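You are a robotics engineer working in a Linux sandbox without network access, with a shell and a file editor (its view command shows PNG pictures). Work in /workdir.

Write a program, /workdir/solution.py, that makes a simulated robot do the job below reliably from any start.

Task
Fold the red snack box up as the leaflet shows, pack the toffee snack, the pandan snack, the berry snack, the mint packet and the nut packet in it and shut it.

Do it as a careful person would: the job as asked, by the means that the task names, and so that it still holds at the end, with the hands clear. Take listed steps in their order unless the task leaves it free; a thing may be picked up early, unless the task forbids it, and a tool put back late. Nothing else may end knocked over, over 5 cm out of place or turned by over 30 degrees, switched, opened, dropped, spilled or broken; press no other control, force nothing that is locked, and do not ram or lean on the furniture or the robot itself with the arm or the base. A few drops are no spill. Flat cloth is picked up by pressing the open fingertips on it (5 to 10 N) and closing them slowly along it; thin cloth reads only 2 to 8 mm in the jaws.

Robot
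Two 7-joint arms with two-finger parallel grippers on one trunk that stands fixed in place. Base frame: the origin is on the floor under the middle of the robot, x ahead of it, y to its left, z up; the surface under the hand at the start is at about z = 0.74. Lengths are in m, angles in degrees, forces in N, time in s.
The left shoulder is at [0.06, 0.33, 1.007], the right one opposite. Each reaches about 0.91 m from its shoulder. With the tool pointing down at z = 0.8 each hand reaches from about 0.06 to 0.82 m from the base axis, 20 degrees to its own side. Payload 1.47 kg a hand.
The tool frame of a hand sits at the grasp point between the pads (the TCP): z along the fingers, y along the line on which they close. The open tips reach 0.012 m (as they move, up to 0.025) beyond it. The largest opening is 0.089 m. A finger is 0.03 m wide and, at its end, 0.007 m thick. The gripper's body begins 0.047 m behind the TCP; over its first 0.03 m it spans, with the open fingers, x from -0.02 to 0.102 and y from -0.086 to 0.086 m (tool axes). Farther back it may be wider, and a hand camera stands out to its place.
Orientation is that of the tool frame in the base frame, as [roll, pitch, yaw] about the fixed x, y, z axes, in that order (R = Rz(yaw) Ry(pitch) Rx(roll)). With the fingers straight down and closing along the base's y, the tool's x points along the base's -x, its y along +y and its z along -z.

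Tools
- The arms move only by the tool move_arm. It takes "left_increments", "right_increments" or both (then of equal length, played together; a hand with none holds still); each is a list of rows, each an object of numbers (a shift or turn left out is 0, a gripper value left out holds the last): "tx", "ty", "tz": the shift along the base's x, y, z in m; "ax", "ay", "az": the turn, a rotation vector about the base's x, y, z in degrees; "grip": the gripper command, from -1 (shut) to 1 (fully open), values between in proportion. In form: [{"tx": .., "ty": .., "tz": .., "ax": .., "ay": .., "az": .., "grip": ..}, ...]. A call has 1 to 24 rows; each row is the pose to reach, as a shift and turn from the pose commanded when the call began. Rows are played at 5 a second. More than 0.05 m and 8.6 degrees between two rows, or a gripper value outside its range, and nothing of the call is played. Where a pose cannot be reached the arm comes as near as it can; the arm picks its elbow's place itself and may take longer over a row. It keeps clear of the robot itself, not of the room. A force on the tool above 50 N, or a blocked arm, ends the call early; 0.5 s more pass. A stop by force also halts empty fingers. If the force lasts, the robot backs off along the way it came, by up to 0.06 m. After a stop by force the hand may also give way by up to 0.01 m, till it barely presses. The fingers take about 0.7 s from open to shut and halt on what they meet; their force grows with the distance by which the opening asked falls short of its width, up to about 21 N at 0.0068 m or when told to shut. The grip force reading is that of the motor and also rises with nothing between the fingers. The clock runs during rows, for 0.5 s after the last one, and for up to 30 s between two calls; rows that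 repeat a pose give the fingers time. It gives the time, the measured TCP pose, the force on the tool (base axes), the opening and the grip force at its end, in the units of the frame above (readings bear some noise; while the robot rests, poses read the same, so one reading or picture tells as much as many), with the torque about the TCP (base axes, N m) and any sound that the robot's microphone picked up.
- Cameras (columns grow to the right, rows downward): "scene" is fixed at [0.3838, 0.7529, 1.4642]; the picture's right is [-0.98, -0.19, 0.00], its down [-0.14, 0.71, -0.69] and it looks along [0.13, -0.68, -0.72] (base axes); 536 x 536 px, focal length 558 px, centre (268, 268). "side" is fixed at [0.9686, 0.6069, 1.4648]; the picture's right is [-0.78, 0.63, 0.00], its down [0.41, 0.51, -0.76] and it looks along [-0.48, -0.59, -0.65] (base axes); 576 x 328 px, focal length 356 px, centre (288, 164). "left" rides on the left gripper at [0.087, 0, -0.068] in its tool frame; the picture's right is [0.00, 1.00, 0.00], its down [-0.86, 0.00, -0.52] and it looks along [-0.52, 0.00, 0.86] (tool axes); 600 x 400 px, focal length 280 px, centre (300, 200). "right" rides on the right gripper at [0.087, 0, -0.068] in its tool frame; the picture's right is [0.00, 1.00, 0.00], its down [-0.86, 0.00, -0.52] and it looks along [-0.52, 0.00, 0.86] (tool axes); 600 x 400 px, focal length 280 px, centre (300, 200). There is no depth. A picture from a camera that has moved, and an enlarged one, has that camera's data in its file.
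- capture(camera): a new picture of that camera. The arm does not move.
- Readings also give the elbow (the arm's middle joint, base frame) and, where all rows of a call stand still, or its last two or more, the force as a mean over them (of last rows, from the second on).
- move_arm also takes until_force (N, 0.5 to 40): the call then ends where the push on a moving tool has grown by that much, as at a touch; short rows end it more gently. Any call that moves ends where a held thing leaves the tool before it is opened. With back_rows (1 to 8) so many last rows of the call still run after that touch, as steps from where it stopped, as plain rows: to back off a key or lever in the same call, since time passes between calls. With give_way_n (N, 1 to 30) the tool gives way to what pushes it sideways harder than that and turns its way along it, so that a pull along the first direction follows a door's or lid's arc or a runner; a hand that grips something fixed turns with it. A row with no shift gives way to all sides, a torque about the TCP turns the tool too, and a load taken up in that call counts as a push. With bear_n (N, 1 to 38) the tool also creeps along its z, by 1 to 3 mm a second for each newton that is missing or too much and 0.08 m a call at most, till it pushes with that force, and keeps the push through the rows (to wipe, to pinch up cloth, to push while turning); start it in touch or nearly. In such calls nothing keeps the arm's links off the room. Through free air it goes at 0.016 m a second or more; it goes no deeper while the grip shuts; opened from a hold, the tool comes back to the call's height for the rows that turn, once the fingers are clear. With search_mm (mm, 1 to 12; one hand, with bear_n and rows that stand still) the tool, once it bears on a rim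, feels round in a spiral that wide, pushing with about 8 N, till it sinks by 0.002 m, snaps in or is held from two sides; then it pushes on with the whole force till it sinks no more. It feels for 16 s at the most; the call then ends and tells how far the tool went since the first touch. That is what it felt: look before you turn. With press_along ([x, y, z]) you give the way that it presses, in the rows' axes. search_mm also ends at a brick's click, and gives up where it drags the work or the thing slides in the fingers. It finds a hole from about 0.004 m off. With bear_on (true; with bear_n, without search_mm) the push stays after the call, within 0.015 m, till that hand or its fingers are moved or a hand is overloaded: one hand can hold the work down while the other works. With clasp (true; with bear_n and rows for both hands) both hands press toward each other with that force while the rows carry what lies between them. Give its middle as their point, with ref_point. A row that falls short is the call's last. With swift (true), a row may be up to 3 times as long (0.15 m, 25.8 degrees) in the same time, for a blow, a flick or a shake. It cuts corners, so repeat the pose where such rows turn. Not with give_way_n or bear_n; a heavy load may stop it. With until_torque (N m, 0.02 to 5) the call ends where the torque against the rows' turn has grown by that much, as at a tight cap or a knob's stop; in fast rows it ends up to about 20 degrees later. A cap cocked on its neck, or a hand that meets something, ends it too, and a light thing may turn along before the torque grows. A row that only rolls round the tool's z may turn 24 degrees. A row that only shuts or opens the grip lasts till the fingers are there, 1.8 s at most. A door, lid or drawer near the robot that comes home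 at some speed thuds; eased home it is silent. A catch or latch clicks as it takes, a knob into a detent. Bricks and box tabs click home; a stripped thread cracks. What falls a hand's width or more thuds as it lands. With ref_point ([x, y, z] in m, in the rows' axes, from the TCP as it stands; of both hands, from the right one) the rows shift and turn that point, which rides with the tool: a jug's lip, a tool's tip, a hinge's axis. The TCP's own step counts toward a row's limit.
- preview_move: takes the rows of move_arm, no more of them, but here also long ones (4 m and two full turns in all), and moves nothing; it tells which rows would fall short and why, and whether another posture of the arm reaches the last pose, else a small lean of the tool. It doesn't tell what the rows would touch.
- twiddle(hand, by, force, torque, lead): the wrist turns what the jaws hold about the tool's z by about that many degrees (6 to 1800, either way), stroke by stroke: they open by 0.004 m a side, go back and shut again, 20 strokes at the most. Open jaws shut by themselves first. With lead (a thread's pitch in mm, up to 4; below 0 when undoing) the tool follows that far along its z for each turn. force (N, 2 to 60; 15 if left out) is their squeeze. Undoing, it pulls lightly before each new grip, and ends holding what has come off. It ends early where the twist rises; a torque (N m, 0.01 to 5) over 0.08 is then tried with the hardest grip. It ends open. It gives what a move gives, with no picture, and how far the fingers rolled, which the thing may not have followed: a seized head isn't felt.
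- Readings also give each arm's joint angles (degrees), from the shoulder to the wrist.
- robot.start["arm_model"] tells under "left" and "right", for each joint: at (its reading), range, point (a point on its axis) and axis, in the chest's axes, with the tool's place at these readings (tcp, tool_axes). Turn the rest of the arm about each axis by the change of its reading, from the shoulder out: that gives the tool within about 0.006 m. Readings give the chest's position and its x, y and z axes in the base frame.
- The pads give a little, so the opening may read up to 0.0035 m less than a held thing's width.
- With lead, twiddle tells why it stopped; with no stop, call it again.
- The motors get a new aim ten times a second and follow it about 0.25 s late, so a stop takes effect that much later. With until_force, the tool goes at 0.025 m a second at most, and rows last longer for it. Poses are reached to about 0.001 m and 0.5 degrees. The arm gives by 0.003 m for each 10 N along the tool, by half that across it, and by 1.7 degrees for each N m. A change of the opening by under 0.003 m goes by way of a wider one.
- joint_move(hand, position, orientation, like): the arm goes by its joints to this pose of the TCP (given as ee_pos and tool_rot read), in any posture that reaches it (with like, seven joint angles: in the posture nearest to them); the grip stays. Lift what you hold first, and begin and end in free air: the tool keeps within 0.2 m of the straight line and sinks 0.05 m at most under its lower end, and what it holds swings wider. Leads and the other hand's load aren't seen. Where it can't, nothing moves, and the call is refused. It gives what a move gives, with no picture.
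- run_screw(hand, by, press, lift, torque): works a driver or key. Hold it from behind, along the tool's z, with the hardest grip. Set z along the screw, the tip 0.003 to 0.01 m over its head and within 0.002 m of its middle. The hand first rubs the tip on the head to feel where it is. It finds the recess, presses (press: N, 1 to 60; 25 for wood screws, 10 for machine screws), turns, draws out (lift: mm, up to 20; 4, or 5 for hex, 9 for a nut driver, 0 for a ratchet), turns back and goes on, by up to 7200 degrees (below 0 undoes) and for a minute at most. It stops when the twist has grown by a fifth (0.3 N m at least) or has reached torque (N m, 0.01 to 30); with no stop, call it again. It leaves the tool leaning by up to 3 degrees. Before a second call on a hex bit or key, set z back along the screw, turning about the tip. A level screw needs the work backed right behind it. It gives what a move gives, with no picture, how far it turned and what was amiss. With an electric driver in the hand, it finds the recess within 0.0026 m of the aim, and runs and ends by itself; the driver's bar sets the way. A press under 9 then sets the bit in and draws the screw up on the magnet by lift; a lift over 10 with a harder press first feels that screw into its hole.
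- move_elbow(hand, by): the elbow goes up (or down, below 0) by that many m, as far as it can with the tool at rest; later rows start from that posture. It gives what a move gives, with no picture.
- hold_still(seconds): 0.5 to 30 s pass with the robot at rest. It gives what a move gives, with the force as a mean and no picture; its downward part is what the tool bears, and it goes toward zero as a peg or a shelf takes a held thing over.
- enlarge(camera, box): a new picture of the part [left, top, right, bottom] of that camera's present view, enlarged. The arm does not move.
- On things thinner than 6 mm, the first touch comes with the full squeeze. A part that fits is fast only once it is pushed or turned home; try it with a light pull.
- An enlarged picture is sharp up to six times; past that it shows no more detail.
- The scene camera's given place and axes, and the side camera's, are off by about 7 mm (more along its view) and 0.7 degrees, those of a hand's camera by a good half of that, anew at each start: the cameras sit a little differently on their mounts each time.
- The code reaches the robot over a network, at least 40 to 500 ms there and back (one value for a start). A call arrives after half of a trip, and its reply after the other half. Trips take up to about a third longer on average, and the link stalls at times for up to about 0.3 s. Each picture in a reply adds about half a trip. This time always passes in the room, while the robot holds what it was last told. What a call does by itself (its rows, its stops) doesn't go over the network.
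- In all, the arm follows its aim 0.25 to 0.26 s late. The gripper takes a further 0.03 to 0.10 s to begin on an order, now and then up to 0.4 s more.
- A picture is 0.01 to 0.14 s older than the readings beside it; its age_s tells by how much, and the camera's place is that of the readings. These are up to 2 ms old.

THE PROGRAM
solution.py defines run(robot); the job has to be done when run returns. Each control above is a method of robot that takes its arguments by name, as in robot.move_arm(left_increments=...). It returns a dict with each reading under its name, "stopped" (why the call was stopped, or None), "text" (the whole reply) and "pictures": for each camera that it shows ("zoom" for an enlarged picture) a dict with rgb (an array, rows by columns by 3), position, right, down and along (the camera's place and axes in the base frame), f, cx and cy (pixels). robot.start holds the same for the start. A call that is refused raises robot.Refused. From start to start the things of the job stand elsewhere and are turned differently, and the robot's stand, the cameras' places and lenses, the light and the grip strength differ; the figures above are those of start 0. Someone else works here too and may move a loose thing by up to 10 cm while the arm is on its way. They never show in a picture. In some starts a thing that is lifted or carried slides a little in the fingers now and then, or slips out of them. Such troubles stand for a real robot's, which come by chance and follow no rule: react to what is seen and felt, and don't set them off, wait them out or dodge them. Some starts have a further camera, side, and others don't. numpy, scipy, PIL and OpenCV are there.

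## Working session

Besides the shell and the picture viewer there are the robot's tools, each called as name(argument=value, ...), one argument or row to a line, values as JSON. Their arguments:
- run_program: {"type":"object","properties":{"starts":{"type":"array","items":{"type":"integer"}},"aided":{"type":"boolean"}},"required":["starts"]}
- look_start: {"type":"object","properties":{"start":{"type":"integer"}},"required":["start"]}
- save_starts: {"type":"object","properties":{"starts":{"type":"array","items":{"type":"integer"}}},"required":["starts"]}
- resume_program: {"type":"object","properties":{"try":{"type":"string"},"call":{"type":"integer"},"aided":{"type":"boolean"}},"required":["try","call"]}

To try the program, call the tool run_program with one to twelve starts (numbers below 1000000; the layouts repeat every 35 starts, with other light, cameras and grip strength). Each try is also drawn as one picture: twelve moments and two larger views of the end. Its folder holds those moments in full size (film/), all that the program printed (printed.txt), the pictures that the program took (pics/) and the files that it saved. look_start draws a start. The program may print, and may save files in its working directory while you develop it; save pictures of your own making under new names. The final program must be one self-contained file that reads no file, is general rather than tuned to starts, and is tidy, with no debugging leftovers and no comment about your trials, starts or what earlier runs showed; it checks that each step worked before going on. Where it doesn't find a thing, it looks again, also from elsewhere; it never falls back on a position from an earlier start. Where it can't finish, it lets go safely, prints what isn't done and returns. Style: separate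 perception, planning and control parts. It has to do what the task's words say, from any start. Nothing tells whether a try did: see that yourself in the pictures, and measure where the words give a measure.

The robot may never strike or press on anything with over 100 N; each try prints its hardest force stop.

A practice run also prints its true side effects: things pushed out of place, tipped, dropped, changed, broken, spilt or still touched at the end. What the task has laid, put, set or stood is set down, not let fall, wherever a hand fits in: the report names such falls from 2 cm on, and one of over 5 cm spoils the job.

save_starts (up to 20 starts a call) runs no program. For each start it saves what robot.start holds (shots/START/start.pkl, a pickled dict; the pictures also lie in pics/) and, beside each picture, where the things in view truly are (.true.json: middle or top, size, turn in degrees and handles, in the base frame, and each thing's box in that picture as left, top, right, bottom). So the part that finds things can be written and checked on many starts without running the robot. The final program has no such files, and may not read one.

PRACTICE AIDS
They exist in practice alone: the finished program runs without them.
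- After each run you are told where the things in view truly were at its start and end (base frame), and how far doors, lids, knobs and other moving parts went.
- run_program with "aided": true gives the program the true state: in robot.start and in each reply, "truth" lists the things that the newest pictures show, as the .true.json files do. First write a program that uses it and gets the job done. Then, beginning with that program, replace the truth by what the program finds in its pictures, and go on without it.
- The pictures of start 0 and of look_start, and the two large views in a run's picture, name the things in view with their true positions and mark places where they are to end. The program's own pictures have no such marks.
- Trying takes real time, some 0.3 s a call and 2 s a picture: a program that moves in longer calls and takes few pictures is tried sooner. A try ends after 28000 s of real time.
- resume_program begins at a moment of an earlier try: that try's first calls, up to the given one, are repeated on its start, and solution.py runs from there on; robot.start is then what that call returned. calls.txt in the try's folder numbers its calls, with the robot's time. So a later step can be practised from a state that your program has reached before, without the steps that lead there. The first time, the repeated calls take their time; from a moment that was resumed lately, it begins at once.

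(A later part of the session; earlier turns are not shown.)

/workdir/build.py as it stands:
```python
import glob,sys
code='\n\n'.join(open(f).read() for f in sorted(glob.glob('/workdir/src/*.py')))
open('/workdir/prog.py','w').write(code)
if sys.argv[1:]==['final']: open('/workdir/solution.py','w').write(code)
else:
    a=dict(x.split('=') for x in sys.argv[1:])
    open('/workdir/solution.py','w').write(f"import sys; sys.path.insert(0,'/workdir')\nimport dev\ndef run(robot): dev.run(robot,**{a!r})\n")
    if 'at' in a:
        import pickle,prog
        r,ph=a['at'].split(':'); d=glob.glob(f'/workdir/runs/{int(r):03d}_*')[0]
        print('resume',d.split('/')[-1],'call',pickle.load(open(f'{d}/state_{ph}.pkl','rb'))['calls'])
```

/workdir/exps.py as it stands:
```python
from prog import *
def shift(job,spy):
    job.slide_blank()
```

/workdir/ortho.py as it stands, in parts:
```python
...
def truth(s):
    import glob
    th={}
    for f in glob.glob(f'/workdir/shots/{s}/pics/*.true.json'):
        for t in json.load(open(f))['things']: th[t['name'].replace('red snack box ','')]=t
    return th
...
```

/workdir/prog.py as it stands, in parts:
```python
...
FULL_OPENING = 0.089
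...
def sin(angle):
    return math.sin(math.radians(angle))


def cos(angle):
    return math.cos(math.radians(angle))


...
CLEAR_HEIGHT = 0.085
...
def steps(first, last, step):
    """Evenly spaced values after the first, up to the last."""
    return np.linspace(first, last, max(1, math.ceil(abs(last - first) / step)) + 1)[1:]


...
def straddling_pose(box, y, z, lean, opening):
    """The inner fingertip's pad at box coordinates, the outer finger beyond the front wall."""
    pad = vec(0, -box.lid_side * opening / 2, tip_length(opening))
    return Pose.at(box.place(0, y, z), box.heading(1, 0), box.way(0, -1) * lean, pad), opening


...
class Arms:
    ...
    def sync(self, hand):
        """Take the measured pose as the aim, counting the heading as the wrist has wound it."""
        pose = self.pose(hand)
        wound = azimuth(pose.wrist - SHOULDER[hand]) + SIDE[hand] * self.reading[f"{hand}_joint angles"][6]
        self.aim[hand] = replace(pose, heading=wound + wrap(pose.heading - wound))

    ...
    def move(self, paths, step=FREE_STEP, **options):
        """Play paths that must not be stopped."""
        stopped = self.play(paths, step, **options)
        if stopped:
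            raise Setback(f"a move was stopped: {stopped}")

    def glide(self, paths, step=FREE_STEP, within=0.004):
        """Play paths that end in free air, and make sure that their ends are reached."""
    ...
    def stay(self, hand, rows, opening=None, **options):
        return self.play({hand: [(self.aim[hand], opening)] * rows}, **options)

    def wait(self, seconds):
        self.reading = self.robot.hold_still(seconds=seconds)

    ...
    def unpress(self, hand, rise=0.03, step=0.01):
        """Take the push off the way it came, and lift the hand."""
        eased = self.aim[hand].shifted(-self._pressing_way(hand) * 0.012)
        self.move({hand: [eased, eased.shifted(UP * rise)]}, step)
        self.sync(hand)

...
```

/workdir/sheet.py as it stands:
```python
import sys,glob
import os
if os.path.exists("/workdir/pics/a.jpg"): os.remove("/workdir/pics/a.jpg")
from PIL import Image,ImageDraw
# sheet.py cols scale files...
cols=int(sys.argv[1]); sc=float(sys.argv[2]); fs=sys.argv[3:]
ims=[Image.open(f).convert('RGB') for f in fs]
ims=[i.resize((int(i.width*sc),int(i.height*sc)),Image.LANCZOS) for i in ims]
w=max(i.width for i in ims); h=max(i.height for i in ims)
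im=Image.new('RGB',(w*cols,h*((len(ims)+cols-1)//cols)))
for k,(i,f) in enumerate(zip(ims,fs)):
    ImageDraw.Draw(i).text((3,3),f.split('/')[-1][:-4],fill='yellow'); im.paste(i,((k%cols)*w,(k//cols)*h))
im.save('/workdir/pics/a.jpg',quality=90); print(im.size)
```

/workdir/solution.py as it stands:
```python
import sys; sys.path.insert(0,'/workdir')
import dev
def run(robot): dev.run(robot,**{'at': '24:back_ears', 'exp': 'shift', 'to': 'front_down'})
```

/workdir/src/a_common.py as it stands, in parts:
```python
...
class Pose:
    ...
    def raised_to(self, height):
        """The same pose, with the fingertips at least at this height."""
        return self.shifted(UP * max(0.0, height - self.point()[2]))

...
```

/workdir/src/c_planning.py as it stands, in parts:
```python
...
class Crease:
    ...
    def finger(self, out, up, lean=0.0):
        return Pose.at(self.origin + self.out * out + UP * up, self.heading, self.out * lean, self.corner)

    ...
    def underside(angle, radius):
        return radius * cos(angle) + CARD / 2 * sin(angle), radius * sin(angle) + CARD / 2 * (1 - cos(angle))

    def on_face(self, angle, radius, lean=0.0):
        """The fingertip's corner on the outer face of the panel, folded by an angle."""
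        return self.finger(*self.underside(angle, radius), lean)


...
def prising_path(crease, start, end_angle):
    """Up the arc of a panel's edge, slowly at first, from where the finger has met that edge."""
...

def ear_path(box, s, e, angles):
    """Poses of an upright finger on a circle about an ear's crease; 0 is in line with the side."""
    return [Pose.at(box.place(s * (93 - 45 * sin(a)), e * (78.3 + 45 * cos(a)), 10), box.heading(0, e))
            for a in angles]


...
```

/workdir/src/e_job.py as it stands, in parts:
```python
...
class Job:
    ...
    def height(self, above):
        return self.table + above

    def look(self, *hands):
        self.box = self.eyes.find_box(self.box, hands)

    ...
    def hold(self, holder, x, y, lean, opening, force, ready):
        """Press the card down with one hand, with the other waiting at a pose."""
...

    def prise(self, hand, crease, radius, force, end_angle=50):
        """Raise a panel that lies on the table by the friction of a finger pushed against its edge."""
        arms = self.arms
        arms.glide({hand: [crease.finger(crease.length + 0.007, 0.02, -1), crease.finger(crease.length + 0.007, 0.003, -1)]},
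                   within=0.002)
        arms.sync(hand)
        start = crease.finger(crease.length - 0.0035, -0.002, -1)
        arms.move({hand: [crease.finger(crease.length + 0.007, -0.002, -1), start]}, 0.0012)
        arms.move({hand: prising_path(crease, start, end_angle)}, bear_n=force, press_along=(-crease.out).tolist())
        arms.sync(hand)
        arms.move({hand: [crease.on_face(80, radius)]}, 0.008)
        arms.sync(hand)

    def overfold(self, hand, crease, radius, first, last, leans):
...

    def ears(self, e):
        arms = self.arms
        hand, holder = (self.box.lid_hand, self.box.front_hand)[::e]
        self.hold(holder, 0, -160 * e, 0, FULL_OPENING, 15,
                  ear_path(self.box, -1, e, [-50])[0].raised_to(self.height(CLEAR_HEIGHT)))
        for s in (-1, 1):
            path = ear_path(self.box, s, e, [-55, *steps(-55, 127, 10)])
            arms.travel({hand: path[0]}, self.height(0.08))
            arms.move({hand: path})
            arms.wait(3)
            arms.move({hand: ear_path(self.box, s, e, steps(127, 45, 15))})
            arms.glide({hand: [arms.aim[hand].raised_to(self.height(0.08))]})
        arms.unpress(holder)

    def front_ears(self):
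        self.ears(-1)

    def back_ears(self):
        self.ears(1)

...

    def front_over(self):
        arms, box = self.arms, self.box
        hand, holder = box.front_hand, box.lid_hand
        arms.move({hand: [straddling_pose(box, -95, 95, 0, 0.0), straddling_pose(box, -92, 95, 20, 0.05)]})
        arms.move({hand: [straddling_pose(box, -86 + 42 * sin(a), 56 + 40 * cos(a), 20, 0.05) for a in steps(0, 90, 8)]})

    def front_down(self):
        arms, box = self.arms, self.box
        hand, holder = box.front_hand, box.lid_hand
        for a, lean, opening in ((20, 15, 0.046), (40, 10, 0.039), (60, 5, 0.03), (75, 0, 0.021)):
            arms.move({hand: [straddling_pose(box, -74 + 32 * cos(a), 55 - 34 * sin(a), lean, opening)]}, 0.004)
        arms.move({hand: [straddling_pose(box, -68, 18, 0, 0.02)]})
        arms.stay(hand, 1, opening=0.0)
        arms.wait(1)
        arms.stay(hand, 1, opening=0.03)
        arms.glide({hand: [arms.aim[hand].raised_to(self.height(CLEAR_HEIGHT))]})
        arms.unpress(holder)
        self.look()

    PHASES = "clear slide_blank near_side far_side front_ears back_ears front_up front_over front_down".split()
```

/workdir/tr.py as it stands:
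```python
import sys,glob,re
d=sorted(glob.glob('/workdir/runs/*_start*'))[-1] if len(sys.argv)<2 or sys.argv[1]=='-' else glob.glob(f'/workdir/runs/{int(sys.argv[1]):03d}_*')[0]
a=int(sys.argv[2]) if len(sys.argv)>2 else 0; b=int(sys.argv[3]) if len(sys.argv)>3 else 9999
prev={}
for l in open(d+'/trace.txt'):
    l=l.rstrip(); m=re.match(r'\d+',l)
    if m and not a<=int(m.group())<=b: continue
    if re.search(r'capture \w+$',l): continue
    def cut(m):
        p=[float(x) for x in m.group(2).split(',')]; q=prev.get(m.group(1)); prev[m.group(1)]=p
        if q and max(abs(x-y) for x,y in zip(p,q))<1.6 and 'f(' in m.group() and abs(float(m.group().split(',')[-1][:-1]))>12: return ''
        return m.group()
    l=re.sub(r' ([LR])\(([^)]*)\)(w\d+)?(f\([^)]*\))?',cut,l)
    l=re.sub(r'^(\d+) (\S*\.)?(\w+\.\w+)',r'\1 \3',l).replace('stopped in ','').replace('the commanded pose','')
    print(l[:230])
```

```bash
cd /workdir; python tr.py
```

```text
95 travel.glide t201 L(5,195,3.1)f(-1.8,0.7,3.0) R(6,-104,5.6)
96 travel.glide t202 L(6,200,6.1)
97 slide_blank t204 L(-42,203,2.8)f(3.6,1.8,8.1) R(-42,-103,2.9)f(5.1,-2.4,9.3) box[0.431, -0.08, 0.742]0/0
98 slide_blank t206 L(-48,204,58.9) R(-47,-103,59.1)
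100 regroup.glide t210 L(0,19,9.2)w50 R(-84,-222,77.9)
101 press.stay t212 L(-0,19,7.5)w52f(-4.1,4.1,28.9)
104 scoop.glide t214 R(-86,-215,-32.5)f(0.3,1.5,0.2)
105 scoop.glide t215 R(-83,-211,-31.0)
106 front_up.scoop t221 R(-82,-137,78.8)f(-0.7,-1.5,-0.6) I=7 T=8 F=58
107 front_up.scoop t222 R(-82,-126,85.1)f(-0.5,-1.4,-1.2) F=66
108 front_up t225 R(2,-111,93.8)f(0.0,-1.9,1.3) I=5 T=6 F=78
109 front_over t229 R(0,-113,86.4)w50f(0.6,-1.7,-0.4) F=88 rfe=89
110 front_over t232 R(2,-59,55.1)w53f(-3.9,0.7,20.1) T=45 I=24 F=98 rfe=128 lfe=128
111 front_down t234 R(3,-62,39.9)w50f(3.4,0.8,6.5) I=27 F=94 rfe=119 lfe=118 ls=75
112 front_down t236 R(2,-65,32.8)w43f(0.4,-4.7,8.8) T=41 I=23 rfe=115 lfe=115
113 front_down t237 R(3,-67,31.1)w39f(-1.4,-3.5,19.6) T=35 I=37
114 front_down t239 R(3,-69,31.0)w36f(-5.4,-2.7,26.7) T=30 I=48 rfe=116
115 front_down t240 I=51
116 front_down.stay t241 I=53 lfe=117 ls=77
117 front_down.wait t243 I=55
118 front_down.stay t245 R(4,-72,31.6)w34f(-1.4,-1.5,4.7) T=36 I=46 F=92 rfe=110 lfe=110
119 front_down.glide t246 R(3,-72,59.3)w31f(-2.3,0.3,6.5) STOP row 2 (right hand): the held thing left the tool;   I=40 T=32 F=86 rfe=91 lfe=92
120 front_down.glide t248 R(3,-75,81.8)w30f(0.0,-1.7,0.3) box[0.43, -0.061, 0.741]-1/0 I=32 T=26 F=76 rs=77 rfe=86 lfe=86
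121 front_down.glide t249 R(-0,-79,84.5)w30 F=74
122 front_down.unpress t251 L(2,17,48.6)w50
```

View /workdir/runs/027_start3/film.png

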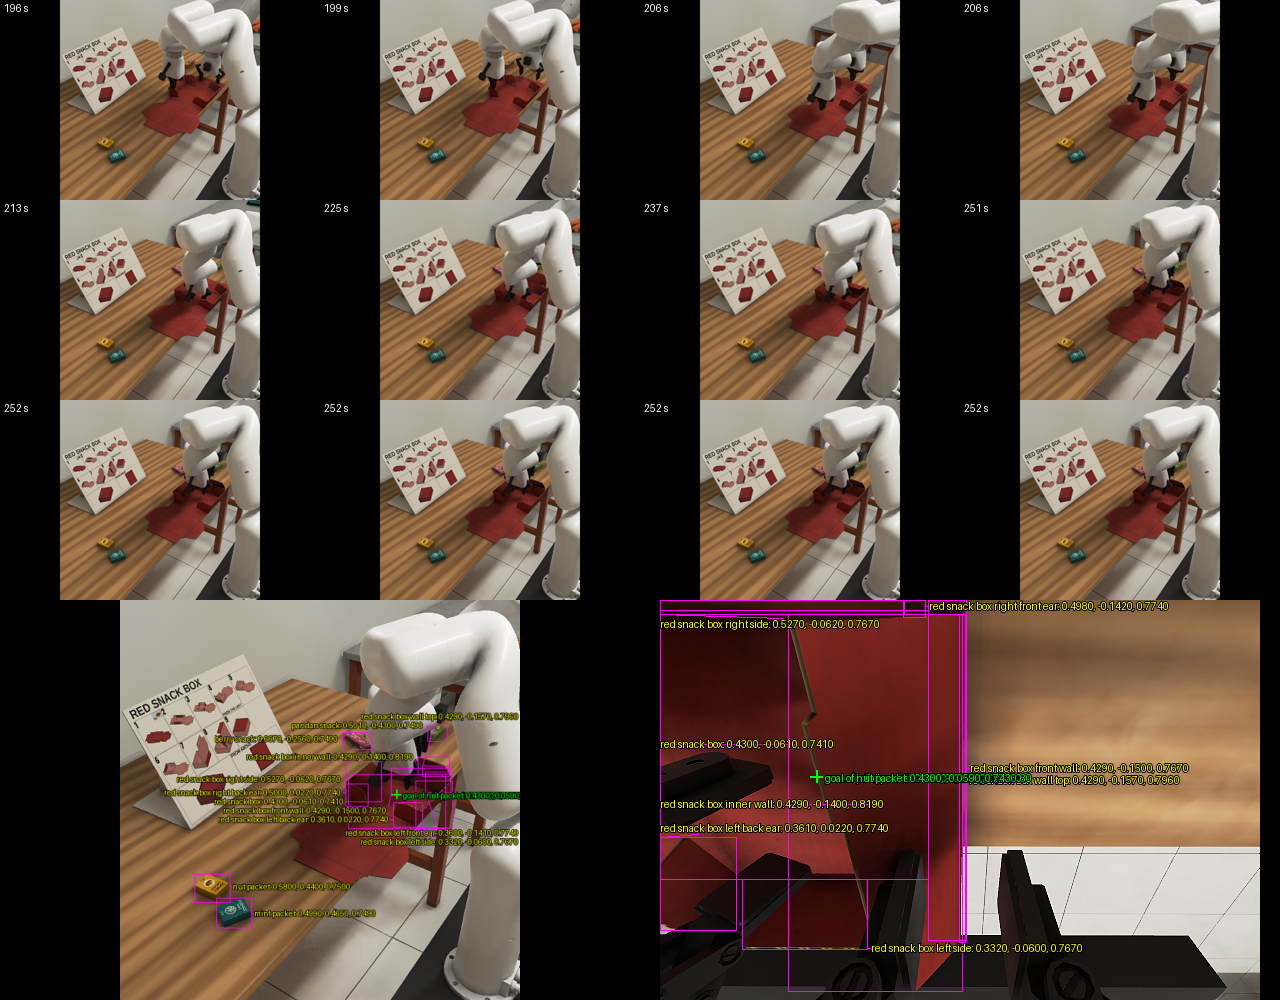

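```bash
cd /workdir; ls runs/027_start3/film runs/027_start3/pics; python - <<'E'
from PIL import Image
import glob
f=sorted(glob.glob('runs/027_start3/film/*'))
ims=[Image.open(x) for x in (f[5],f[6])]
print(ims[0].size)
W=Image.new('RGB',(1200,600))
for i,im in enumerate(ims):
    w,h=im.size
    W.paste(im.crop((int(w*.5),int(h*.33),int(w*.92),int(h*.75))).resize((600,600),Image.LANCZOS),(600*i,0))
W.save('pics/a.jpg')
E
sed -n 14,24p runs/027_start3/trace.txt | cut -c1-220
```

```text
runs/027_start3/film:
00_196s.png
01_199s.png
02_206s.png
03_206s.png
04_213s.png
05_225s.png
06_237s.png
07_251s.png
08_252s.png
09_252s.png
10_252s.png
11_252s.png

runs/027_start3/pics:
126_scene.json
126_scene.png
131_scene.json
131_scene.png
134_right.json
134_right.png
135_scene.json
135_scene.png
158_scene.json
158_scene.png
159_scene.json
159_scene.png
(640, 400)
107 front_up.scoop t222 L(0,19,7.5)w52f(-3.9,2.4,27.6) R(-82,-126,85.1)f(-0.5,-1.4,-1.2) F=66
108 front_up t225 L(-0,19,7.5)w52f(-3.8,4.4,27.8) R(2,-111,93.8)f(0.0,-1.9,1.3) I=5 T=6 F=78
109 front_over t229 L(-0,19,7.5)w52f(-3.3,4.2,28.1) R(0,-113,86.4)w50f(0.6,-1.7,-0.4) F=88 rfe=89
110 front_over t232 L(-0,18,7.4)w51f(-3.5,2.3,26.7) R(2,-59,55.1)w53f(-3.9,0.7,20.1) T=45 I=24 F=98 rfe=128 lfe=128
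111 front_down t234 L(0,18,7.5)w52f(-2.8,2.7,27.2) R(3,-62,39.9)w50f(3.4,0.8,6.5) I=27 F=94 rfe=119 lfe=118 ls=75
112 front_down t236 L(0,18,7.5)w52f(-3.2,2.7,27.6) R(2,-65,32.8)w43f(0.4,-4.7,8.8) T=41 I=23 rfe=115 lfe=115
113 front_down t237 L(-0,18,7.5)w52f(-3.8,2.1,26.2) R(3,-67,31.1)w39f(-1.4,-3.5,19.6) T=35 I=37
114 front_down t239 L(-0,18,7.5)w52f(-3.5,2.9,26.6) R(3,-69,31.0)w36f(-5.4,-2.7,26.7) T=30 I=48 rfe=116
115 front_down t240 L(-0,18,7.5)w52f(-3.4,2.3,25.3) R(4,-69,29.9)w37f(-7.5,-0.2,34.3) I=51
116 front_down.stay t241 L(-0,18,7.5)w52f(-3.8,2.3,26.4) R(4,-69,28.5)w37f(-5.9,-0.9,30.5) I=53 lfe=117 ls=77
117 front_down.wait t243 L(0,18,7.5)w52f(-2.0,2.1,27.2) R(4,-70,28.1)w37f(-3.8,-0.4,27.1) I=55
```

View /workdir/pics/a.jpg

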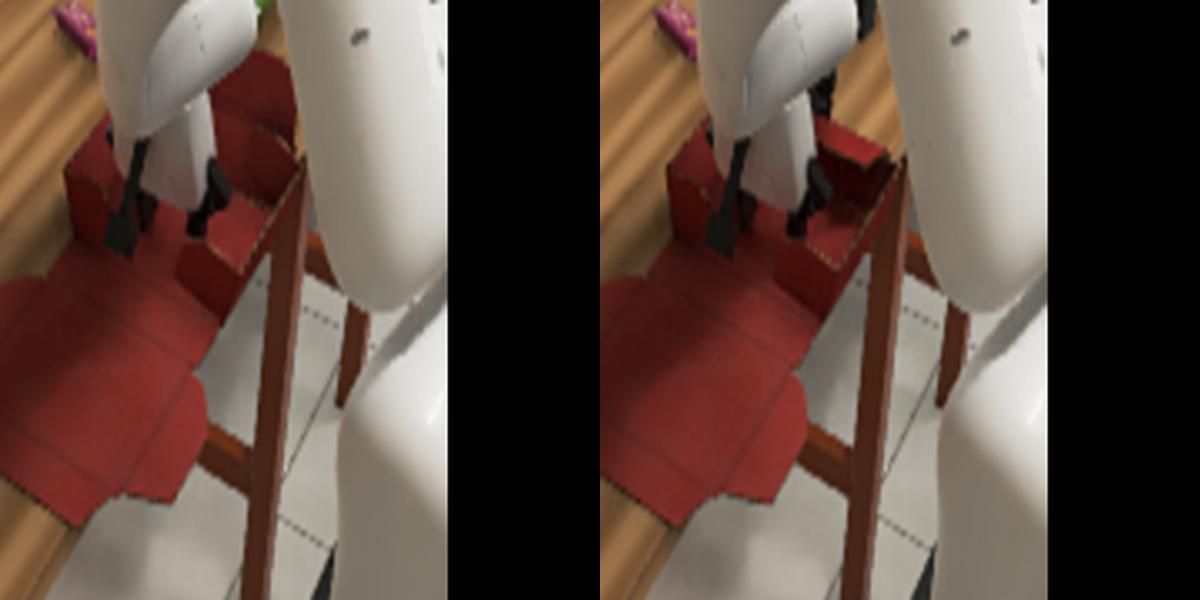

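```bash
cd /workdir; cat >> exps.py <<'E'
def over1(job,spy):
    arms, box = job.arms, job.box
    hand, holder = box.front_hand, box.lid_hand
    arms.move({hand: [straddling_pose(box, -95, 95, 0, 0.0), straddling_pose(box, -92, 95, 20, 0.05)]})
    spy.capture(camera=hand)
    for a0,a1 in ((0,30),(30,50),(50,70),(70,90)):
        arms.move({hand: [straddling_pose(box, -86 + 42 * sin(a), 56 + 40 * cos(a), 20, 0.05) for a in steps(a0, a1, 8)]})
        spy.capture(camera=hand)
    spy.capture(camera=holder)
    for a, lean, opening in ((20, 15, 0.046), (40, 10, 0.039)):
        arms.move({hand: [straddling_pose(box, -74 + 32 * cos(a), 55 - 34 * sin(a), lean, opening)]}, 0.004)
        spy.capture(camera=hand)
    spy.capture(camera=holder)
E
python build.py at=27:front_up exp=over1
```

```text
resume 027_start3 call 108
```

resume_program(
  try="027_start3",
  call=108,
  aided=true,
)

```text
start 3: the program ran to its end; ended at 244 s after 18 calls; force stops 0; side effects: snack box is still touched; snack box front is still touched; snack box inner is still touched; picture: runs/028_start3/film.png
truly, at the start (base frame, m): red snack box middle [0.57, -0.011, 0.741], turned 8.0 degrees; toffee snack middle [0.435, -0.213, 0.749], turned -6.0 degrees; red snack box inside top [0.57, -0.009, 0.743], turned 8.0 degrees; pandan snack middle [0.514, -0.358, 0.749], turned -91.0 degrees; berry snack middle [0.667, -0.256, 0.749], turned 157.0 degrees; mint packet middle [0.499, 0.465, 0.749], turned 154.0 degrees; nut packet middle [0.58, 0.44, 0.75], turned 95.0 degrees; red snack box left front ear middle [0.469, -0.134, 0.741], turned to -0.0 degrees (shut 90.0, open 0.0); red snack box left lid wing middle [0.432, 0.186, 0.741], turned to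 0.0 degrees (shut 90.0, open 0.0); red snack box left back ear middle [0.437, 0.079, 0.741], turned to 0.0 degrees (shut 90.0, open 0.0); red snack box left side middle [0.453, -0.028, 0.741], turned to 0.0 degrees (shut 90.0, open 0.0); red snack box wall top middle [0.59, -0.147, 0.741], turned to -0.0 degrees (shut 90.0, open 0.0); red snack box inner wall middle [0.595, -0.176, 0.741], turned to -0.0 degrees (shut 90.0, open 0.0); red snack box front wall middle [0.586, -0.118, 0.741], turned to -0.0 degrees (shut 90.0, open 0.0); red snack box lid middle [0.539, 0.198, 0.741], turned to 0.0 degrees (shut 90.0, open 0.0); red snack box back wall middle [0.554, 0.097, 0.741], turned to -0.0 degrees (shut 90.0, open 0.0)
truly, at the end (base frame, m): red snack box middle [0.43, -0.08, 0.741], turned 0.0 degrees; toffee snack middle [0.658, -0.36, 0.749], turned -89.0 degrees; red snack box inside top [0.43, -0.078, 0.743], turned 0.0 degrees; pandan snack middle [0.501, -0.43, 0.749], turned -90.0 degrees; berry snack middle [0.667, -0.256, 0.749], turned 157.0 degrees; mint packet middle [0.499, 0.465, 0.749], turned 154.0 degrees; nut packet middle [0.58, 0.44, 0.75], turned 95.0 degrees; red snack box wall top middle [0.43, -0.157, 0.797], turned to 52.2 degrees (shut 90.0, open 0.0); red snack box inner wall middle [0.43, -0.13, 0.808], turned to 15.2 degrees (shut 90.0, open 0.0); red snack box front wall middle [0.43, -0.161, 0.768], turned to 91.8 degrees (shut 90.0, open 0.0); red snack box right front ear middle [0.501, -0.148, 0.774], turned to 110.3 degrees (shut 90.0, open 0.0); red snack box left front ear middle [0.359, -0.147, 0.774], turned to 110.4 degrees (shut 90.0, open 0.0); red snack box back wall middle [0.431, 0.028, 0.742], turned to 0.2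 degrees (shut 90.0, open 0.0); red snack box left back ear middle [0.361, 0.002, 0.774], turned to 83.4 degrees (shut 90.0, open 0.0); red snack box right back ear middle [0.501, 0.002, 0.774], turned to 81.1 degrees (shut 90.0, open 0.0); red snack box left side middle [0.332, -0.079, 0.767], turned to 75.8 degrees (shut 90.0, open 0.0)
truly, parts that move: red snack box left front ear turns from 90 (shut) to 0 (open) degrees: -0 at the start, -0 to 133.8 on the way, 110.4 at the end; red snack box left lid wing turns from 90 (shut) to 0 (open) degrees: 0 at the start, 0 to 0.4 on the way, 0.4 at the end; red snack box left back ear turns from 90 (shut) to 0 (open) degrees: 0 at the start, 0 to 83.6 on the way, 83.4 at the end; red snack box left side turns from 90 (shut) to 0 (open) degrees: 0 at the start, 0 to 75.8 on the way, 75.8 at the end; red snack box wall top turns from 90 (shut) to 0 (open) degrees: -0 at the start, -0.1 to 52.2 on the way, 52.2 at the end; red snack box inner wall turns from 90 (shut) to 0 (open) degrees: -0 at the start, -0 to 17.6 on the way, 15.2 at the end; red snack box front wall turns from 90 (shut) to 0 (open) degrees: -0 at the start, -0.4 to 100.1 on the way, 91.8 at the end; red snack box lid turns from 90 (shut) to 0 (open) degrees: 0 at the start, 0 to 0.1 on the way, 0 at the end
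```

```bash
cd /workdir; python tr.py; python sheet.py 3 0.75 $(ls runs/028_start3/pics/*{left,right}.png | sort | tail -9)
```

```text
109  t229 L(-0,18,7.5)w52f(-4.0,4.2,28.2) R(1,-113,86.1)w50 F=88 rfe=89
111  t231 R(2,-86,82.6)w50f(0.8,-1.6,2.1) I=10 T=12 F=96 rfe=109
113  t233 R(0,-74,73.1)w50f(0.0,-0.9,3.4) I=13 T=22 F=98 rfe=116 lfe=118 ls=70
115  t234 R(0,-65,62.6)w50f(-0.5,-0.9,6.7) T=41 rfe=123 lfe=123
117  t237 R(1,-60,54.4)w53f(-2.7,1.8,18.8) T=49 I=18 F=100 rfe=133 lfe=133 ls=72
120  t240 R(1,-60,42.1)w49f(-2.2,-1.7,6.5) STOP row 3 (right hand): the held thing left the tool;   I=13 F=97 rfe=123 lfe=123
121  t241 R(0,-66,39.3)w49f(1.1,0.3,4.8) T=46 I=12 F=94 rfe=112 lfe=112
122  capture right T=43 rfe=110 lfe=109
123  t242 R(0,-67,32.4)w43f(0.8,1.0,9.4) T=52 I=15 F=92 ls=76
(1350, 900)
```

View /workdir/pics/a.jpg

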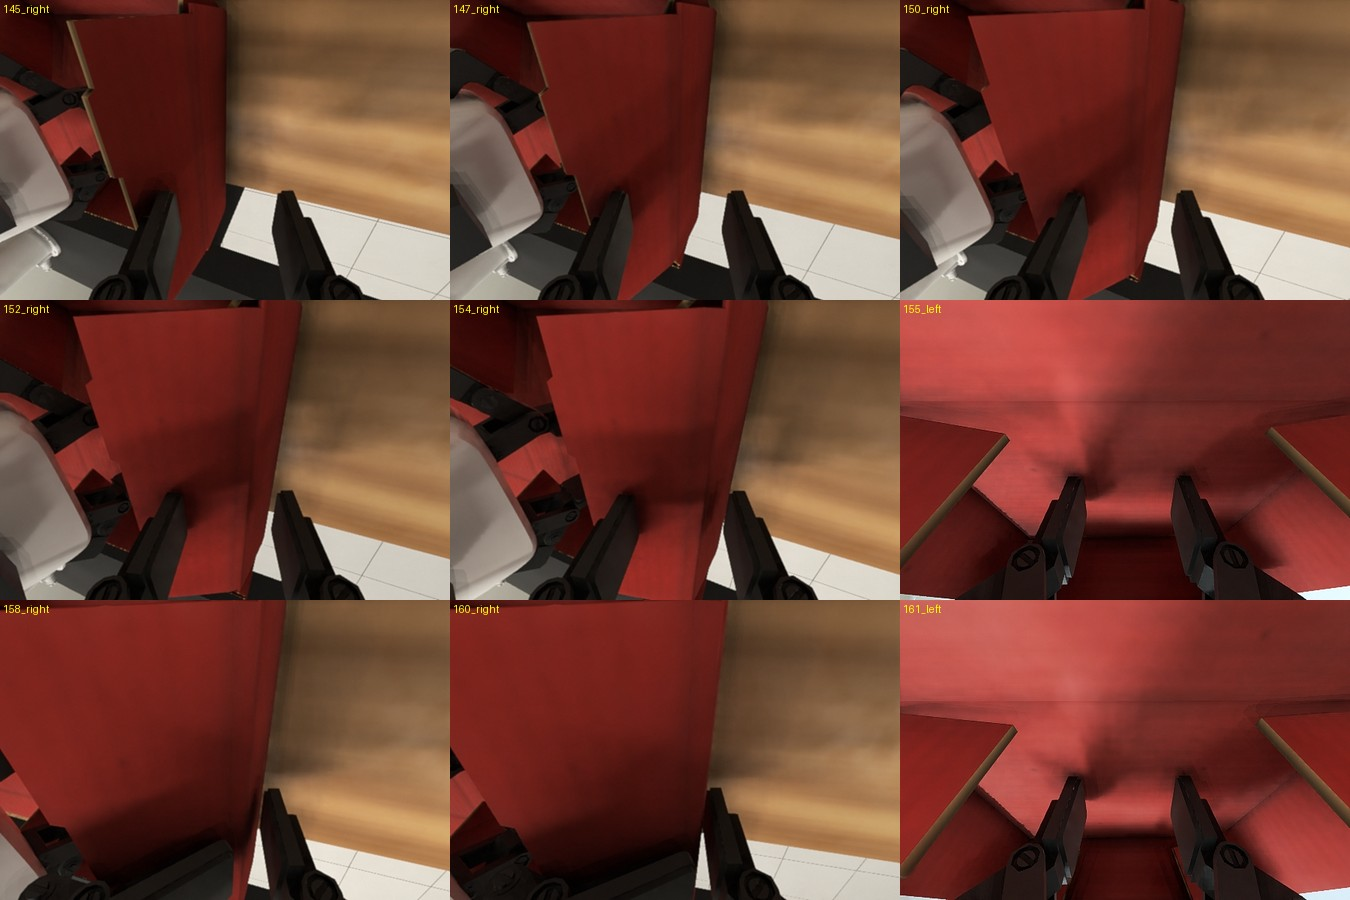

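```bash
cd /workdir
python - <<'E'
p='src/e_job.py'; s=open(p).read()
s=s.replace("def ears(self, e):","def ears(self, e, last):").replace("steps(-55, 127, 10)","steps(-55, last, 10)").replace("steps(127, 45, 15)","steps(last, 35, 15)")
s=s.replace("self.ears(-1)","self.ears(-1, 102)").replace("self.ears(1)","self.ears(1, 127)")
a=s.index("    def front_over"); b=s.index("    PHASES")
s=s[:a]+'''    def front_over(self):
        arms, box = self.arms, self.box
        hand, holder = box.front_hand, box.lid_hand
        arms.move({hand: [straddling_pose(box, -95, 95, 0, 0.0), straddling_pose(box, -92, 97, 15, 0.05)]})
        for point in ((-79, 96, 15, 0.05), (-69, 93, 15, 0.05), (-60, 87, 15, 0.05), (-52, 78, 15, 0.05), (-44, 67, 15, 0.05)):
            arms.move({hand: [straddling_pose(box, *point)]}, 0.004)

    def front_down(self):
        arms, box = self.arms, self.box
        hand, holder = box.front_hand, box.lid_hand
        for point in ((-41, 56, 10, 0.046), (-42, 44, 6, 0.043), (-46, 33, 3, 0.039), (-53, 23, 0, 0.032),
                      (-62, 17, 0, 0.023), (-70, 15, 0, 0.015)):
            arms.move({hand: [straddling_pose(box, *point)]}, 0.004)
        arms.stay(hand, 1, opening=0.0)
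        arms.wait(1)
        arms.stay(hand, 1, opening=0.03)
        arms.glide({hand: [arms.aim[hand].raised_to(self.height(CLEAR_HEIGHT))]})
        arms.unpress(holder)
        self.look()

'''+s[b:]
open(p,'w').write(s)
E
python build.py at=19:clear
```

```text
resume 019_start3 call 18
```

resume_program(
  try="019_start3",
  call=18,
  aided=true,
)

```text
start 3: the program ran to its end; ended at 112 s after 40 calls; force stops 1, the hardest at 50 N; side effects: snack box is still touched; picture: runs/029_start3/film.png
truly, at the start (base frame, m): red snack box middle [0.57, -0.011, 0.741], turned 8.0 degrees; toffee snack middle [0.435, -0.213, 0.749], turned -6.0 degrees; red snack box inside top [0.57, -0.009, 0.743], turned 8.0 degrees; pandan snack middle [0.514, -0.358, 0.749], turned -91.0 degrees; berry snack middle [0.667, -0.256, 0.749], turned 157.0 degrees; mint packet middle [0.499, 0.465, 0.749], turned 154.0 degrees; nut packet middle [0.58, 0.44, 0.75], turned 95.0 degrees; red snack box left front ear middle [0.469, -0.134, 0.741], turned to -0.0 degrees (shut 90.0, open 0.0); red snack box left lid wing middle [0.432, 0.186, 0.741], turned to 0.0 degrees (shut 90.0, open 0.0); red snack box left back ear middle [0.437, 0.079, 0.741], turned to 0.0 degrees (shut 90.0, open 0.0); red snack box left side middle [0.453, -0.028, 0.741], turned to 0.0 degrees (shut 90.0, open 0.0); red snack box wall top middle [0.59, -0.147, 0.741], turned to -0.0 degrees (shut 90.0, open 0.0); red snack box inner wall middle [0.595, -0.176, 0.741], turned to -0.0 degrees (shut 90.0, open 0.0); red snack box front wall middle [0.586, -0.118, 0.741], turned to -0.0 degrees (shut 90.0, open 0.0); red snack box lid middle [0.539, 0.198, 0.741],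 turned to 0.0 degrees (shut 90.0, open 0.0); red snack box back wall middle [0.554, 0.097, 0.741], turned to -0.0 degrees (shut 90.0, open 0.0)
truly, at the end (base frame, m): red snack box middle [0.411, -0.08, 0.741], turned 0.0 degrees; toffee snack middle [0.658, -0.36, 0.749], turned -89.0 degrees; red snack box inside top [0.411, -0.079, 0.743], turned 0.0 degrees; pandan snack middle [0.501, -0.43, 0.749], turned -90.0 degrees; berry snack middle [0.667, -0.256, 0.749], turned 157.0 degrees; mint packet middle [0.499, 0.465, 0.749], turned 154.0 degrees; nut packet middle [0.58, 0.44, 0.75], turned 95.0 degrees; red snack box right side middle [0.518, -0.081, 0.763], turned to 54.8 degrees (shut 90.0, open 0.0); red snack box front wall middle [0.41, -0.189, 0.742], turned to 0.0 degrees (shut 90.0, open 0.0); red snack box left side middle [0.313, -0.08, 0.767], turned to 75.9 degrees (shut 90.0, open 0.0); red snack box right back ear middle [0.518, 0.027, 0.763], turned to 0.0 degrees (shut 90.0, open 0.0); red snack box back wall middle [0.411, 0.028, 0.742], turned to 0.0 degrees (shut 90.0, open 0.0); red snack box right front ear middle [0.517, -0.188, 0.763], turned to 0.1 degrees (shut 90.0, open 0.0); red snack box wall top middle [0.41, -0.218, 0.742], turned to 0.3 degrees (shut 90.0, open 0.0); red snack box left front ear middle [0.312, -0.187, 0.767], turned to 0.1 degrees (shut 90.0, open 0.0); red snack box left back ear middle [0.313, 0.028, 0.767], turned to 0.0 degrees (shut 90.0, open 0.0)
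truly, parts that move: red snack box left front ear turns from 90 (shut) to 0 (open) degrees: -0 at the start, -0 to 0.1 on the way, 0.1 at the end; red snack box left lid wing turns from 90 (shut) to 0 (open) degrees: 0 at the start, 0 to 0.5 on the way, 0.5 at the end; red snack box left back ear turns from 90 (shut) to 0 (open) degrees: 0 at the start, 0 to 0 on the way, 0 at the end; red snack box left side turns from 90 (shut) to 0 (open) degrees: 0 at the start, 0 to 132.6 on the way, 75.9 at the end; red snack box wall top turns from 90 (shut) to 0 (open) degrees: -0 at the start, -0 to 0.4 on the way, 0.3 at the end; red snack box inner wall turns from 90 (shut) to 0 (open) degrees: -0 at the start, -0 to -0 on the way, 0 at the end; red snack box front wall turns from 90 (shut) to 0 (open) degrees: -0 at the start, -0 to -0 on the way, 0 at the end; red snack box lid turns from 90 (shut) to 0 (open) degrees: 0 at the start, 0 to 0.1 on the way, 0 at the end
SETBACK in far_side a move was stopped: stopped in row 5 (right hand): the force on the tool passed its limit at 50 N (the readings are from after the stop); the commanded pose is now the measured one
```

```bash
cd /workdir; python tr.py | grep -v 'glide t[0-9]* [LR]([-0-9.,]*)\(w[0-9]*\)\?\( [LR]([-0-9.,]*)\(w[0-9]*\)\?\)\?$'
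```

```text
22 slide_blank t44 L(-90,160,2.6)f(3.4,2.9,11.8) R(-125,-140,2.7)f(2.8,-0.3,6.4) box[0.491, -0.06, 0.742]5/0
23 slide_blank t45 L(-94,157,2.9)f(3.7,2.1,10.5) R(-130,-142,2.7)f(3.2,1.0,7.7) box[0.488, -0.062, 0.742]5/0
24 slide_blank t47 L(-99,160,58.7) R(-135,-143,59.3) box[0.486, -0.062, 0.742]5/0
27 slide_blank t53 L(-43,180,2.6)f(4.2,3.0,14.2) R(-73,-117,2.9)f(5.9,0.2,13.7) box[0.441, -0.082, 0.742]2/0
28 slide_blank t54 L(-51,181,56.0) R(-81,-120,58.0) box[0.438, -0.083, 0.742]2/0
31 slide_blank t58 L(2,201,2.8)f(-0.9,-3.4,10.0) R(-9,-99,3.0)f(5.8,-3.2,13.5) box[0.436, -0.081, 0.741]1/0
32 slide_blank t60 L(1,205,55.6) R(-16,-100,56.9) box[0.434, -0.081, 0.742]1/0
35 press.stay t65 R(36,15,7.4)w62f(-2.5,-1.1,22.7)
40 near_side.scoop t72 L(-119,0,31.4)f(-4.2,0.8,-2.0) ls=69
41 near_side.overfold t76 L(-71,-2,27.8)f(-2.7,1.2,2.4) ls=132
42 overfold.wait t80 L(-71,-2,27.7)f(-2.2,1.2,1.9)
43 near_side.overfold t82 L(-132,-2,35.2) ls=76
45 near_side.unpress t85 R(36,16,15.7)w59 STOP row 5 (right hand): the held thing left the tool; 
46 near_side.unpress t87 R(39,15,52.4)w59
50 press.stay t97 L(-14,-14,7.6)w52f(-5.3,2.9,30.1)
54 far_side.prise t103 R(160,1,0.3)f(5.0,-0.3,5.5)
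55 far_side.prise t108 R(141,0,41.8)f(8.0,-0.8,3.4) rs=49
56 far_side.prise t110 R(121,0,52.0)f(8.7,-3.8,22.7) rs=74
57 far_side.overfold t111 R(99,0,50.4)f(2.2,0.3,0.4) STOP row 5 (right hand): the force on the tool passed its limit at 50 N (t rs=101 | stops so far: 1, the hardest at 50 N
SETBACK a move was stopped: row 5 (right hand): the force on the tool passed its limit at 50 N (the readings are from after the stop);  is now the measured one
58  capture scene box[0.41, -0.079, 0.742]0/0 rs=75
```

```bash
cd /workdir; python - <<'E'
p='src/e_job.py'; s=open(p).read()
s=s.replace("force, end_angle=50):","force):").replace("prising_path(crease, start, end_angle)","prising_path(crease, start, 35)")
s=s.replace("""        arms.move({hand: [crease.on_face(80, radius)]}, 0.008)
        arms.sync(hand)
""","""        arms.move({hand: rearing_path(crease, radius)}, 0.005)
""")
open(p,'w').write(s)
p='src/c_planning.py'; s=open(p).read()
s=s.replace('''def ear_path(''','''def rearing_path(crease, radius):
    """A fresh hold on the edge of a panel that now stands off the table, and on up to its face."""
    path = [crease.finger(crease.length + 0.004, 0.012), crease.finger(crease.length + 0.004, 0.002)]
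    for angle in [10, *steps(10, 55, 4)]:
        out, up = crease.underside(angle, crease.length)
        path.append(crease.finger(out - np.interp(angle, [40, 55], [0.0055, 0.003]), max(0.002, up - 0.009)))
    return path + [crease.on_face(80, radius)]


def ear_path(''')
open(p,'w').write(s)
E
cat > trq.sh <<'E'
python tr.py "$@" | grep -v 'glide t[0-9]* [LR]([-0-9.,]*)\(w[0-9]*\)\?\( [LR]([-0-9.,]*)\(w[0-9]*\)\?\)\?$' | grep -v 'unpress.*held thing'
E
python build.py at=29:near_side
```

```text
resume 029_start3 call 46
```

resume_program(
  try="029_start3",
  call=46,
  aided=true,
)

```text
start 3: the program ran to its end; ended at 219 s after 59 calls; force stops 1, the hardest at 56 N; side effects: none; picture: runs/030_start3/film.png
truly, at the start (base frame, m): red snack box middle [0.57, -0.011, 0.741], turned 8.0 degrees; toffee snack middle [0.435, -0.213, 0.749], turned -6.0 degrees; red snack box inside top [0.57, -0.009, 0.743], turned 8.0 degrees; pandan snack middle [0.514, -0.358, 0.749], turned -91.0 degrees; berry snack middle [0.667, -0.256, 0.749], turned 157.0 degrees; mint packet middle [0.499, 0.465, 0.749], turned 154.0 degrees; nut packet middle [0.58, 0.44, 0.75], turned 95.0 degrees; red snack box left front ear middle [0.469, -0.134, 0.741], turned to -0.0 degrees (shut 90.0, open 0.0); red snack box left lid wing middle [0.432, 0.186, 0.741], turned to 0.0 degrees (shut 90.0, open 0.0); red snack box left back ear middle [0.437, 0.079, 0.741], turned to 0.0 degrees (shut 90.0, open 0.0); red snack box left side middle [0.453, -0.028, 0.741], turned to 0.0 degrees (shut 90.0, open 0.0); red snack box wall top middle [0.59, -0.147, 0.741], turned to -0.0 degrees (shut 90.0, open 0.0); red snack box inner wall middle [0.595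, -0.176, 0.741], turned to -0.0 degrees (shut 90.0, open 0.0); red snack box front wall middle [0.586, -0.118, 0.741], turned to -0.0 degrees (shut 90.0, open 0.0); red snack box lid middle [0.539, 0.198, 0.741], turned to 0.0 degrees (shut 90.0, open 0.0); red snack box back wall middle [0.554, 0.097, 0.741], turned to -0.0 degrees (shut 90.0, open 0.0)
truly, at the end (base frame, m): red snack box middle [0.366, -0.055, 0.742], turned -42.0 degrees; toffee snack middle [0.658, -0.36, 0.749], turned -89.0 degrees; red snack box inside top [0.367, -0.053, 0.743], turned -42.0 degrees; pandan snack middle [0.501, -0.43, 0.749], turned -90.0 degrees; berry snack middle [0.667, -0.256, 0.749], turned 157.0 degrees; mint packet middle [0.499, 0.465, 0.749], turned 154.0 degrees; nut packet middle [0.58, 0.44, 0.75], turned 95.0 degrees; red snack box left back ear middle [0.362, 0.093, 0.766], turned to 1.3 degrees (shut 90.0, open 0.0); red snack box left side middle [0.29, 0.013, 0.766], turned to 66.9 degrees (shut 90.0, open 0.0); red snack box back wall middle [0.438, 0.026, 0.742], turned to -0.1 degrees (shut 90.0, open 0.0); red snack box inner wall middle [0.255, -0.18, 0.742], turned to 0.7 degrees (shut 90.0, open 0.0); red snack box wall top middle [0.274, -0.158, 0.741], turned to -0.1 degrees (shut 90.0, open 0.0); red snack box left front ear middle [0.253, -0.068, 0.777], turned to 76.9 degrees (shut 90.0, open 0.0); red snack box front wall middle [0.294, -0.136, 0.741], turned to -0.2 degrees (shut 90.0, open 0.0); red snack box left lid wing middle [0.428, 0.177, 0.742], turned to 1.2 degrees (shut 90.0, open 0.0); red snack box lid middle [0.506, 0.103, 0.741], turned to 0.1 degrees (shut 90.0, open 0.0)
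truly, parts that move: red snack box left front ear turns from 90 (shut) to 0 (open) degrees: -0 at the start, -0 to 137 on the way, 76.9 at the end; red snack box left lid wing turns from 90 (shut) to 0 (open) degrees: 0 at the start, 0 to 1.2 on the way, 1.2 at the end; red snack box left back ear turns from 90 (shut) to 0 (open) degrees: 0 at the start, 0 to 5.2 on the way, 1.3 at the end; red snack box left side turns from 90 (shut) to 0 (open) degrees: 0 at the start, 0 to 132.6 on the way, 66.9 at the end; red snack box wall top turns from 90 (shut) to 0 (open) degrees: -0 at the start, -0.1 to 1.1 on the way, -0.1 at the end; red snack box inner wall turns from 90 (shut) to 0 (open) degrees: -0 at the start, -0 to 1.3 on the way, 0.7 at the end; red snack box front wall turns from 90 (shut) to 0 (open) degrees: -0 at the start, -1 to 0.5 on the way, -0.2 at the end; red snack box lid turns from 90 (shut) to 0 (open) degrees: 0 at the start, -1.7 to 0.1 on the way, 0.1 at the end
SETBACK in front_up a move was stopped: stopped in row 2 (left hand): the force on the tool passed its limit at 56 N (the readings are from after the stop); the commanded pose is now the measured one
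```

```bash
cd /workdir; sh trq.sh
```

```text
50 press.stay t97 L(-14,-14,7.6)w53f(-3.6,1.6,29.9)
54 far_side.prise t103 R(160,1,0.3)f(5.7,-0.1,3.4)
55 far_side.prise t107 R(151,-0,30.7)f(9.4,0.8,1.2) rs=34
56 far_side.prise t113 R(123,0,34.9)f(3.9,0.7,-0.1) rs=73
57 far_side.prise t114 R(109,1,37.0)f(2.8,-0.0,-1.2) rs=88
58 far_side.overfold t117 R(75,1,27.3)f(6.7,0.1,4.9) rs=138 rbe=-5 rfe=-5
59 overfold.wait t122 R(74,1,26.4)f(6.6,0.1,3.6) rs=139 rbe=-10 rfe=-10
60 far_side.overfold t124 R(136,1,38.7) rs=80 rbe=-1 rfe=-1
64 far_side.unpress t131 L(-12,-17,51.5)w50
67 press.stay t139 L(1,161,2.7)w89f(-1.2,0.7,15.8)
71 front_ears.ears t146 L(5,163,1.8)w91f(1.2,5.0,15.6) R(-44,-68,10.7) box[0.452, -0.069, 0.742]5/0 lfe=137
72 ears.wait t150
73 front_ears.ears t151 R(-66,-115,9.8) lfe=78 ls=74
75 travel.glide t155 L(2,161,1.4)w92f(-1.3,3.4,15.3) R(139,-107,13.8)f(5.0,-4.1,3.9) box[0.431, -0.069, 0.741]-1/0 rs=22
76 travel.glide t156 R(133,-107,12.4)f(9.0,-7.5,4.6) box[0.427, -0.069, 0.741]-2/0
77 travel.glide t157 R(130,-106,10.1)f(10.5,-9.5,4.4) box[0.424, -0.068, 0.741]-3/0 rs=18
78 front_ears.ears t162 L(1,164,-3.2)w92f(-0.7,5.5,12.9) R(41,-72,3.0)f(2.0,-11.9,1.3) box[0.364, -0.015, 0.741]-20/0 rs=9
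79 ears.wait t165 R(41,-72,2.7)f(1.6,-12.7,3.4)
80 front_ears.ears t167 R(55,-107,2.2) rs=30
84 ears.unpress t173 L(3,157,45.1)w89
86 press.stay t178 R(-1,-163,0.1)w89f(-3.3,-0.9,18.0)
89 travel.glide t180 L(-130,106,12.0) R(146,-188,-0.0)w89f(-0.3,-0.1,12.3)
90 back_ears.ears t185 L(-62,57,8.8)f(-8.1,13.7,4.7) R(148,-191,-0.3)w90f(3.1,-6.0,14.8) box[0.377, -0.07, 0.742]-29/5 lbe=5 rfe=-6 ls=92 rs=36
91 ears.wait t189 L(-62,57,8.9)f(-7.2,13.8,3.3)
92 back_ears.ears t191 L(-67,115,11.7) box[0.393, -0.063, 0.742]-34/0 rfe=-1 lbe=1 ls=76
95 back_ears.ears t200 L(55,51,10.1)
96 ears.wait t204
97 back_ears.ears t207 L(66,116,10.5)
100 ears.unpress t212 R(148,-185,46.9)w88
101 regroup.glide t215 L(-19,72,85.2)w50 R(-36,-259,85.7) | right hand out of reach, approached as far as the arm can: row 9 (row 9: joint 2, 4 at its end (1 is at the shoulder); short by 0.031 m and 4.0 degrees)
102 regroup.glide t216 L(-13,55,61.9)w50 R(-38,-257,85.3) | right hand out of reach, approached as far as the arm can: row 1 (row 1: joint 2, 4 at its end (1 is at the shoulder); short by 0.017 m and 1.0 degrees)
103 regroup.glide t217 L(-16,37,45.8)w56f(-24.3,0.8,29.5) R(-40,-254,86.7) box[0.39, -0.065, 0.754]-39/31 ls=92 L=-2 | right hand out of reach, approached as far as the arm can: row 1 (row 1: joint 2, 4 at its end (1 is at the sho
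104 regroup.glide t218 L(-21,35,35.9)w58 R(-40,-252,87.4) STOP row 2 (left hand): the force on the tool passed its limit at 56 N (th box[0.366, -0.055, 0.742]-42/0 ls=67 L=0 | right hand out of reach, approached as far as the arm 
SETBACK a move was stopped: row 2 (left hand): the force on the tool passed its limit at 56 N (the readings are from after the stop);  is now the measured one
```

```bash
cd /workdir; awk '$1>=59 && $1<=75' runs/030_start3/trace.txt | cut -c1-230; python - <<'E'
import json
for l in open('/workdir/runs/030_start3/truth.jsonl'):
    c,t=json.loads(l); print(c,[(x['centre'],x['yaw']) for x in t if x['name']=='red snack box'])
    if c>70: break
E
```

```text
59 far_side.overfold.wait t122 L(-14,-14,7.4)w53f(-4.8,1.5,32.2) R(74,1,26.4)f(6.6,0.1,3.6) rs=139 rbe=-10 rfe=-10
60 far_side.overfold t124 L(-14,-14,7.4)w53f(-5.2,2.3,32.6) R(136,1,38.7) rs=80 rbe=-1 rfe=-1
61 far_side.overfold.glide t126 L(-14,-14,7.4)w53f(-4.2,1.7,32.0) R(136,-0,81.8)
62 far_side.overfold.glide t128 L(-14,-14,7.4)w53f(-4.2,1.3,32.9) R(140,1,86.7)
63 far_side.unpress t129 L(-13,-10,14.2)w50f(1.0,-1.7,1.4) STOP stopped in row 5 (left hand): the held thing left the tool; the commanded pose i
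64 far_side.unpress t131 L(-12,-17,51.5)w50
65 hold.regroup.glide t136 L(2,159,4.0)w88 R(-131,-106,85.8)
66 hold.regroup.glide t137 R(-126,-107,84.2)
67 hold.press.stay t139 L(1,161,2.7)w89f(-1.2,0.7,15.8)
68 ears.hold.look capture right
69 ears.hold.look capture scene
70 ears.travel.glide t142 L(1,160,2.7)w89f(-1.4,0.0,15.7) R(-126,-103,9.2)
71 front_ears.ears t146 L(5,163,1.8)w91f(1.2,5.0,15.6) R(-44,-68,10.7) box[0.452, -0.069, 0.742]5/0 lfe=137
72 front_ears.ears.wait t150 L(5,163,1.7)w91f(1.3,6.6,17.2)
73 front_ears.ears t151 L(5,163,1.7)w91f(1.0,5.6,17.3) R(-66,-115,9.8) lfe=78 ls=74
74 front_ears.ears.glide t153 L(5,163,1.7)w91f(0.5,4.9,16.5) R(-63,-115,81.4)
75 ears.travel.glide t155 L(2,161,1.4)w92f(-1.3,3.4,15.3) R(139,-107,13.8)f(5.0,-4.1,3.9) box[0.431, -0.069, 0.741]-1/0 rs=22
51 [([0.434, -0.081, 0.741], 1.0)]
52 [([0.434, -0.081, 0.741], 1.0)]
68 [([0.434, -0.08, 0.742], 1.0)]
69 [([0.434, -0.08, 0.742], 1.0)]
87 [([0.363, -0.016, 0.741], -20.0)]
```

```bash
cd /workdir; python - <<'E'
p='src/e_job.py'; s=open(p).read()
s=s.replace("self.hold(holder, 0, -160 * e, 0, FULL_OPENING, 15,","self.hold(holder, 0, -50 * e, 12, 0.07, 28,")
open(p,'w').write(s)
E
python build.py at=30:far_side
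```

```text
resume 030_start3 call 64
```

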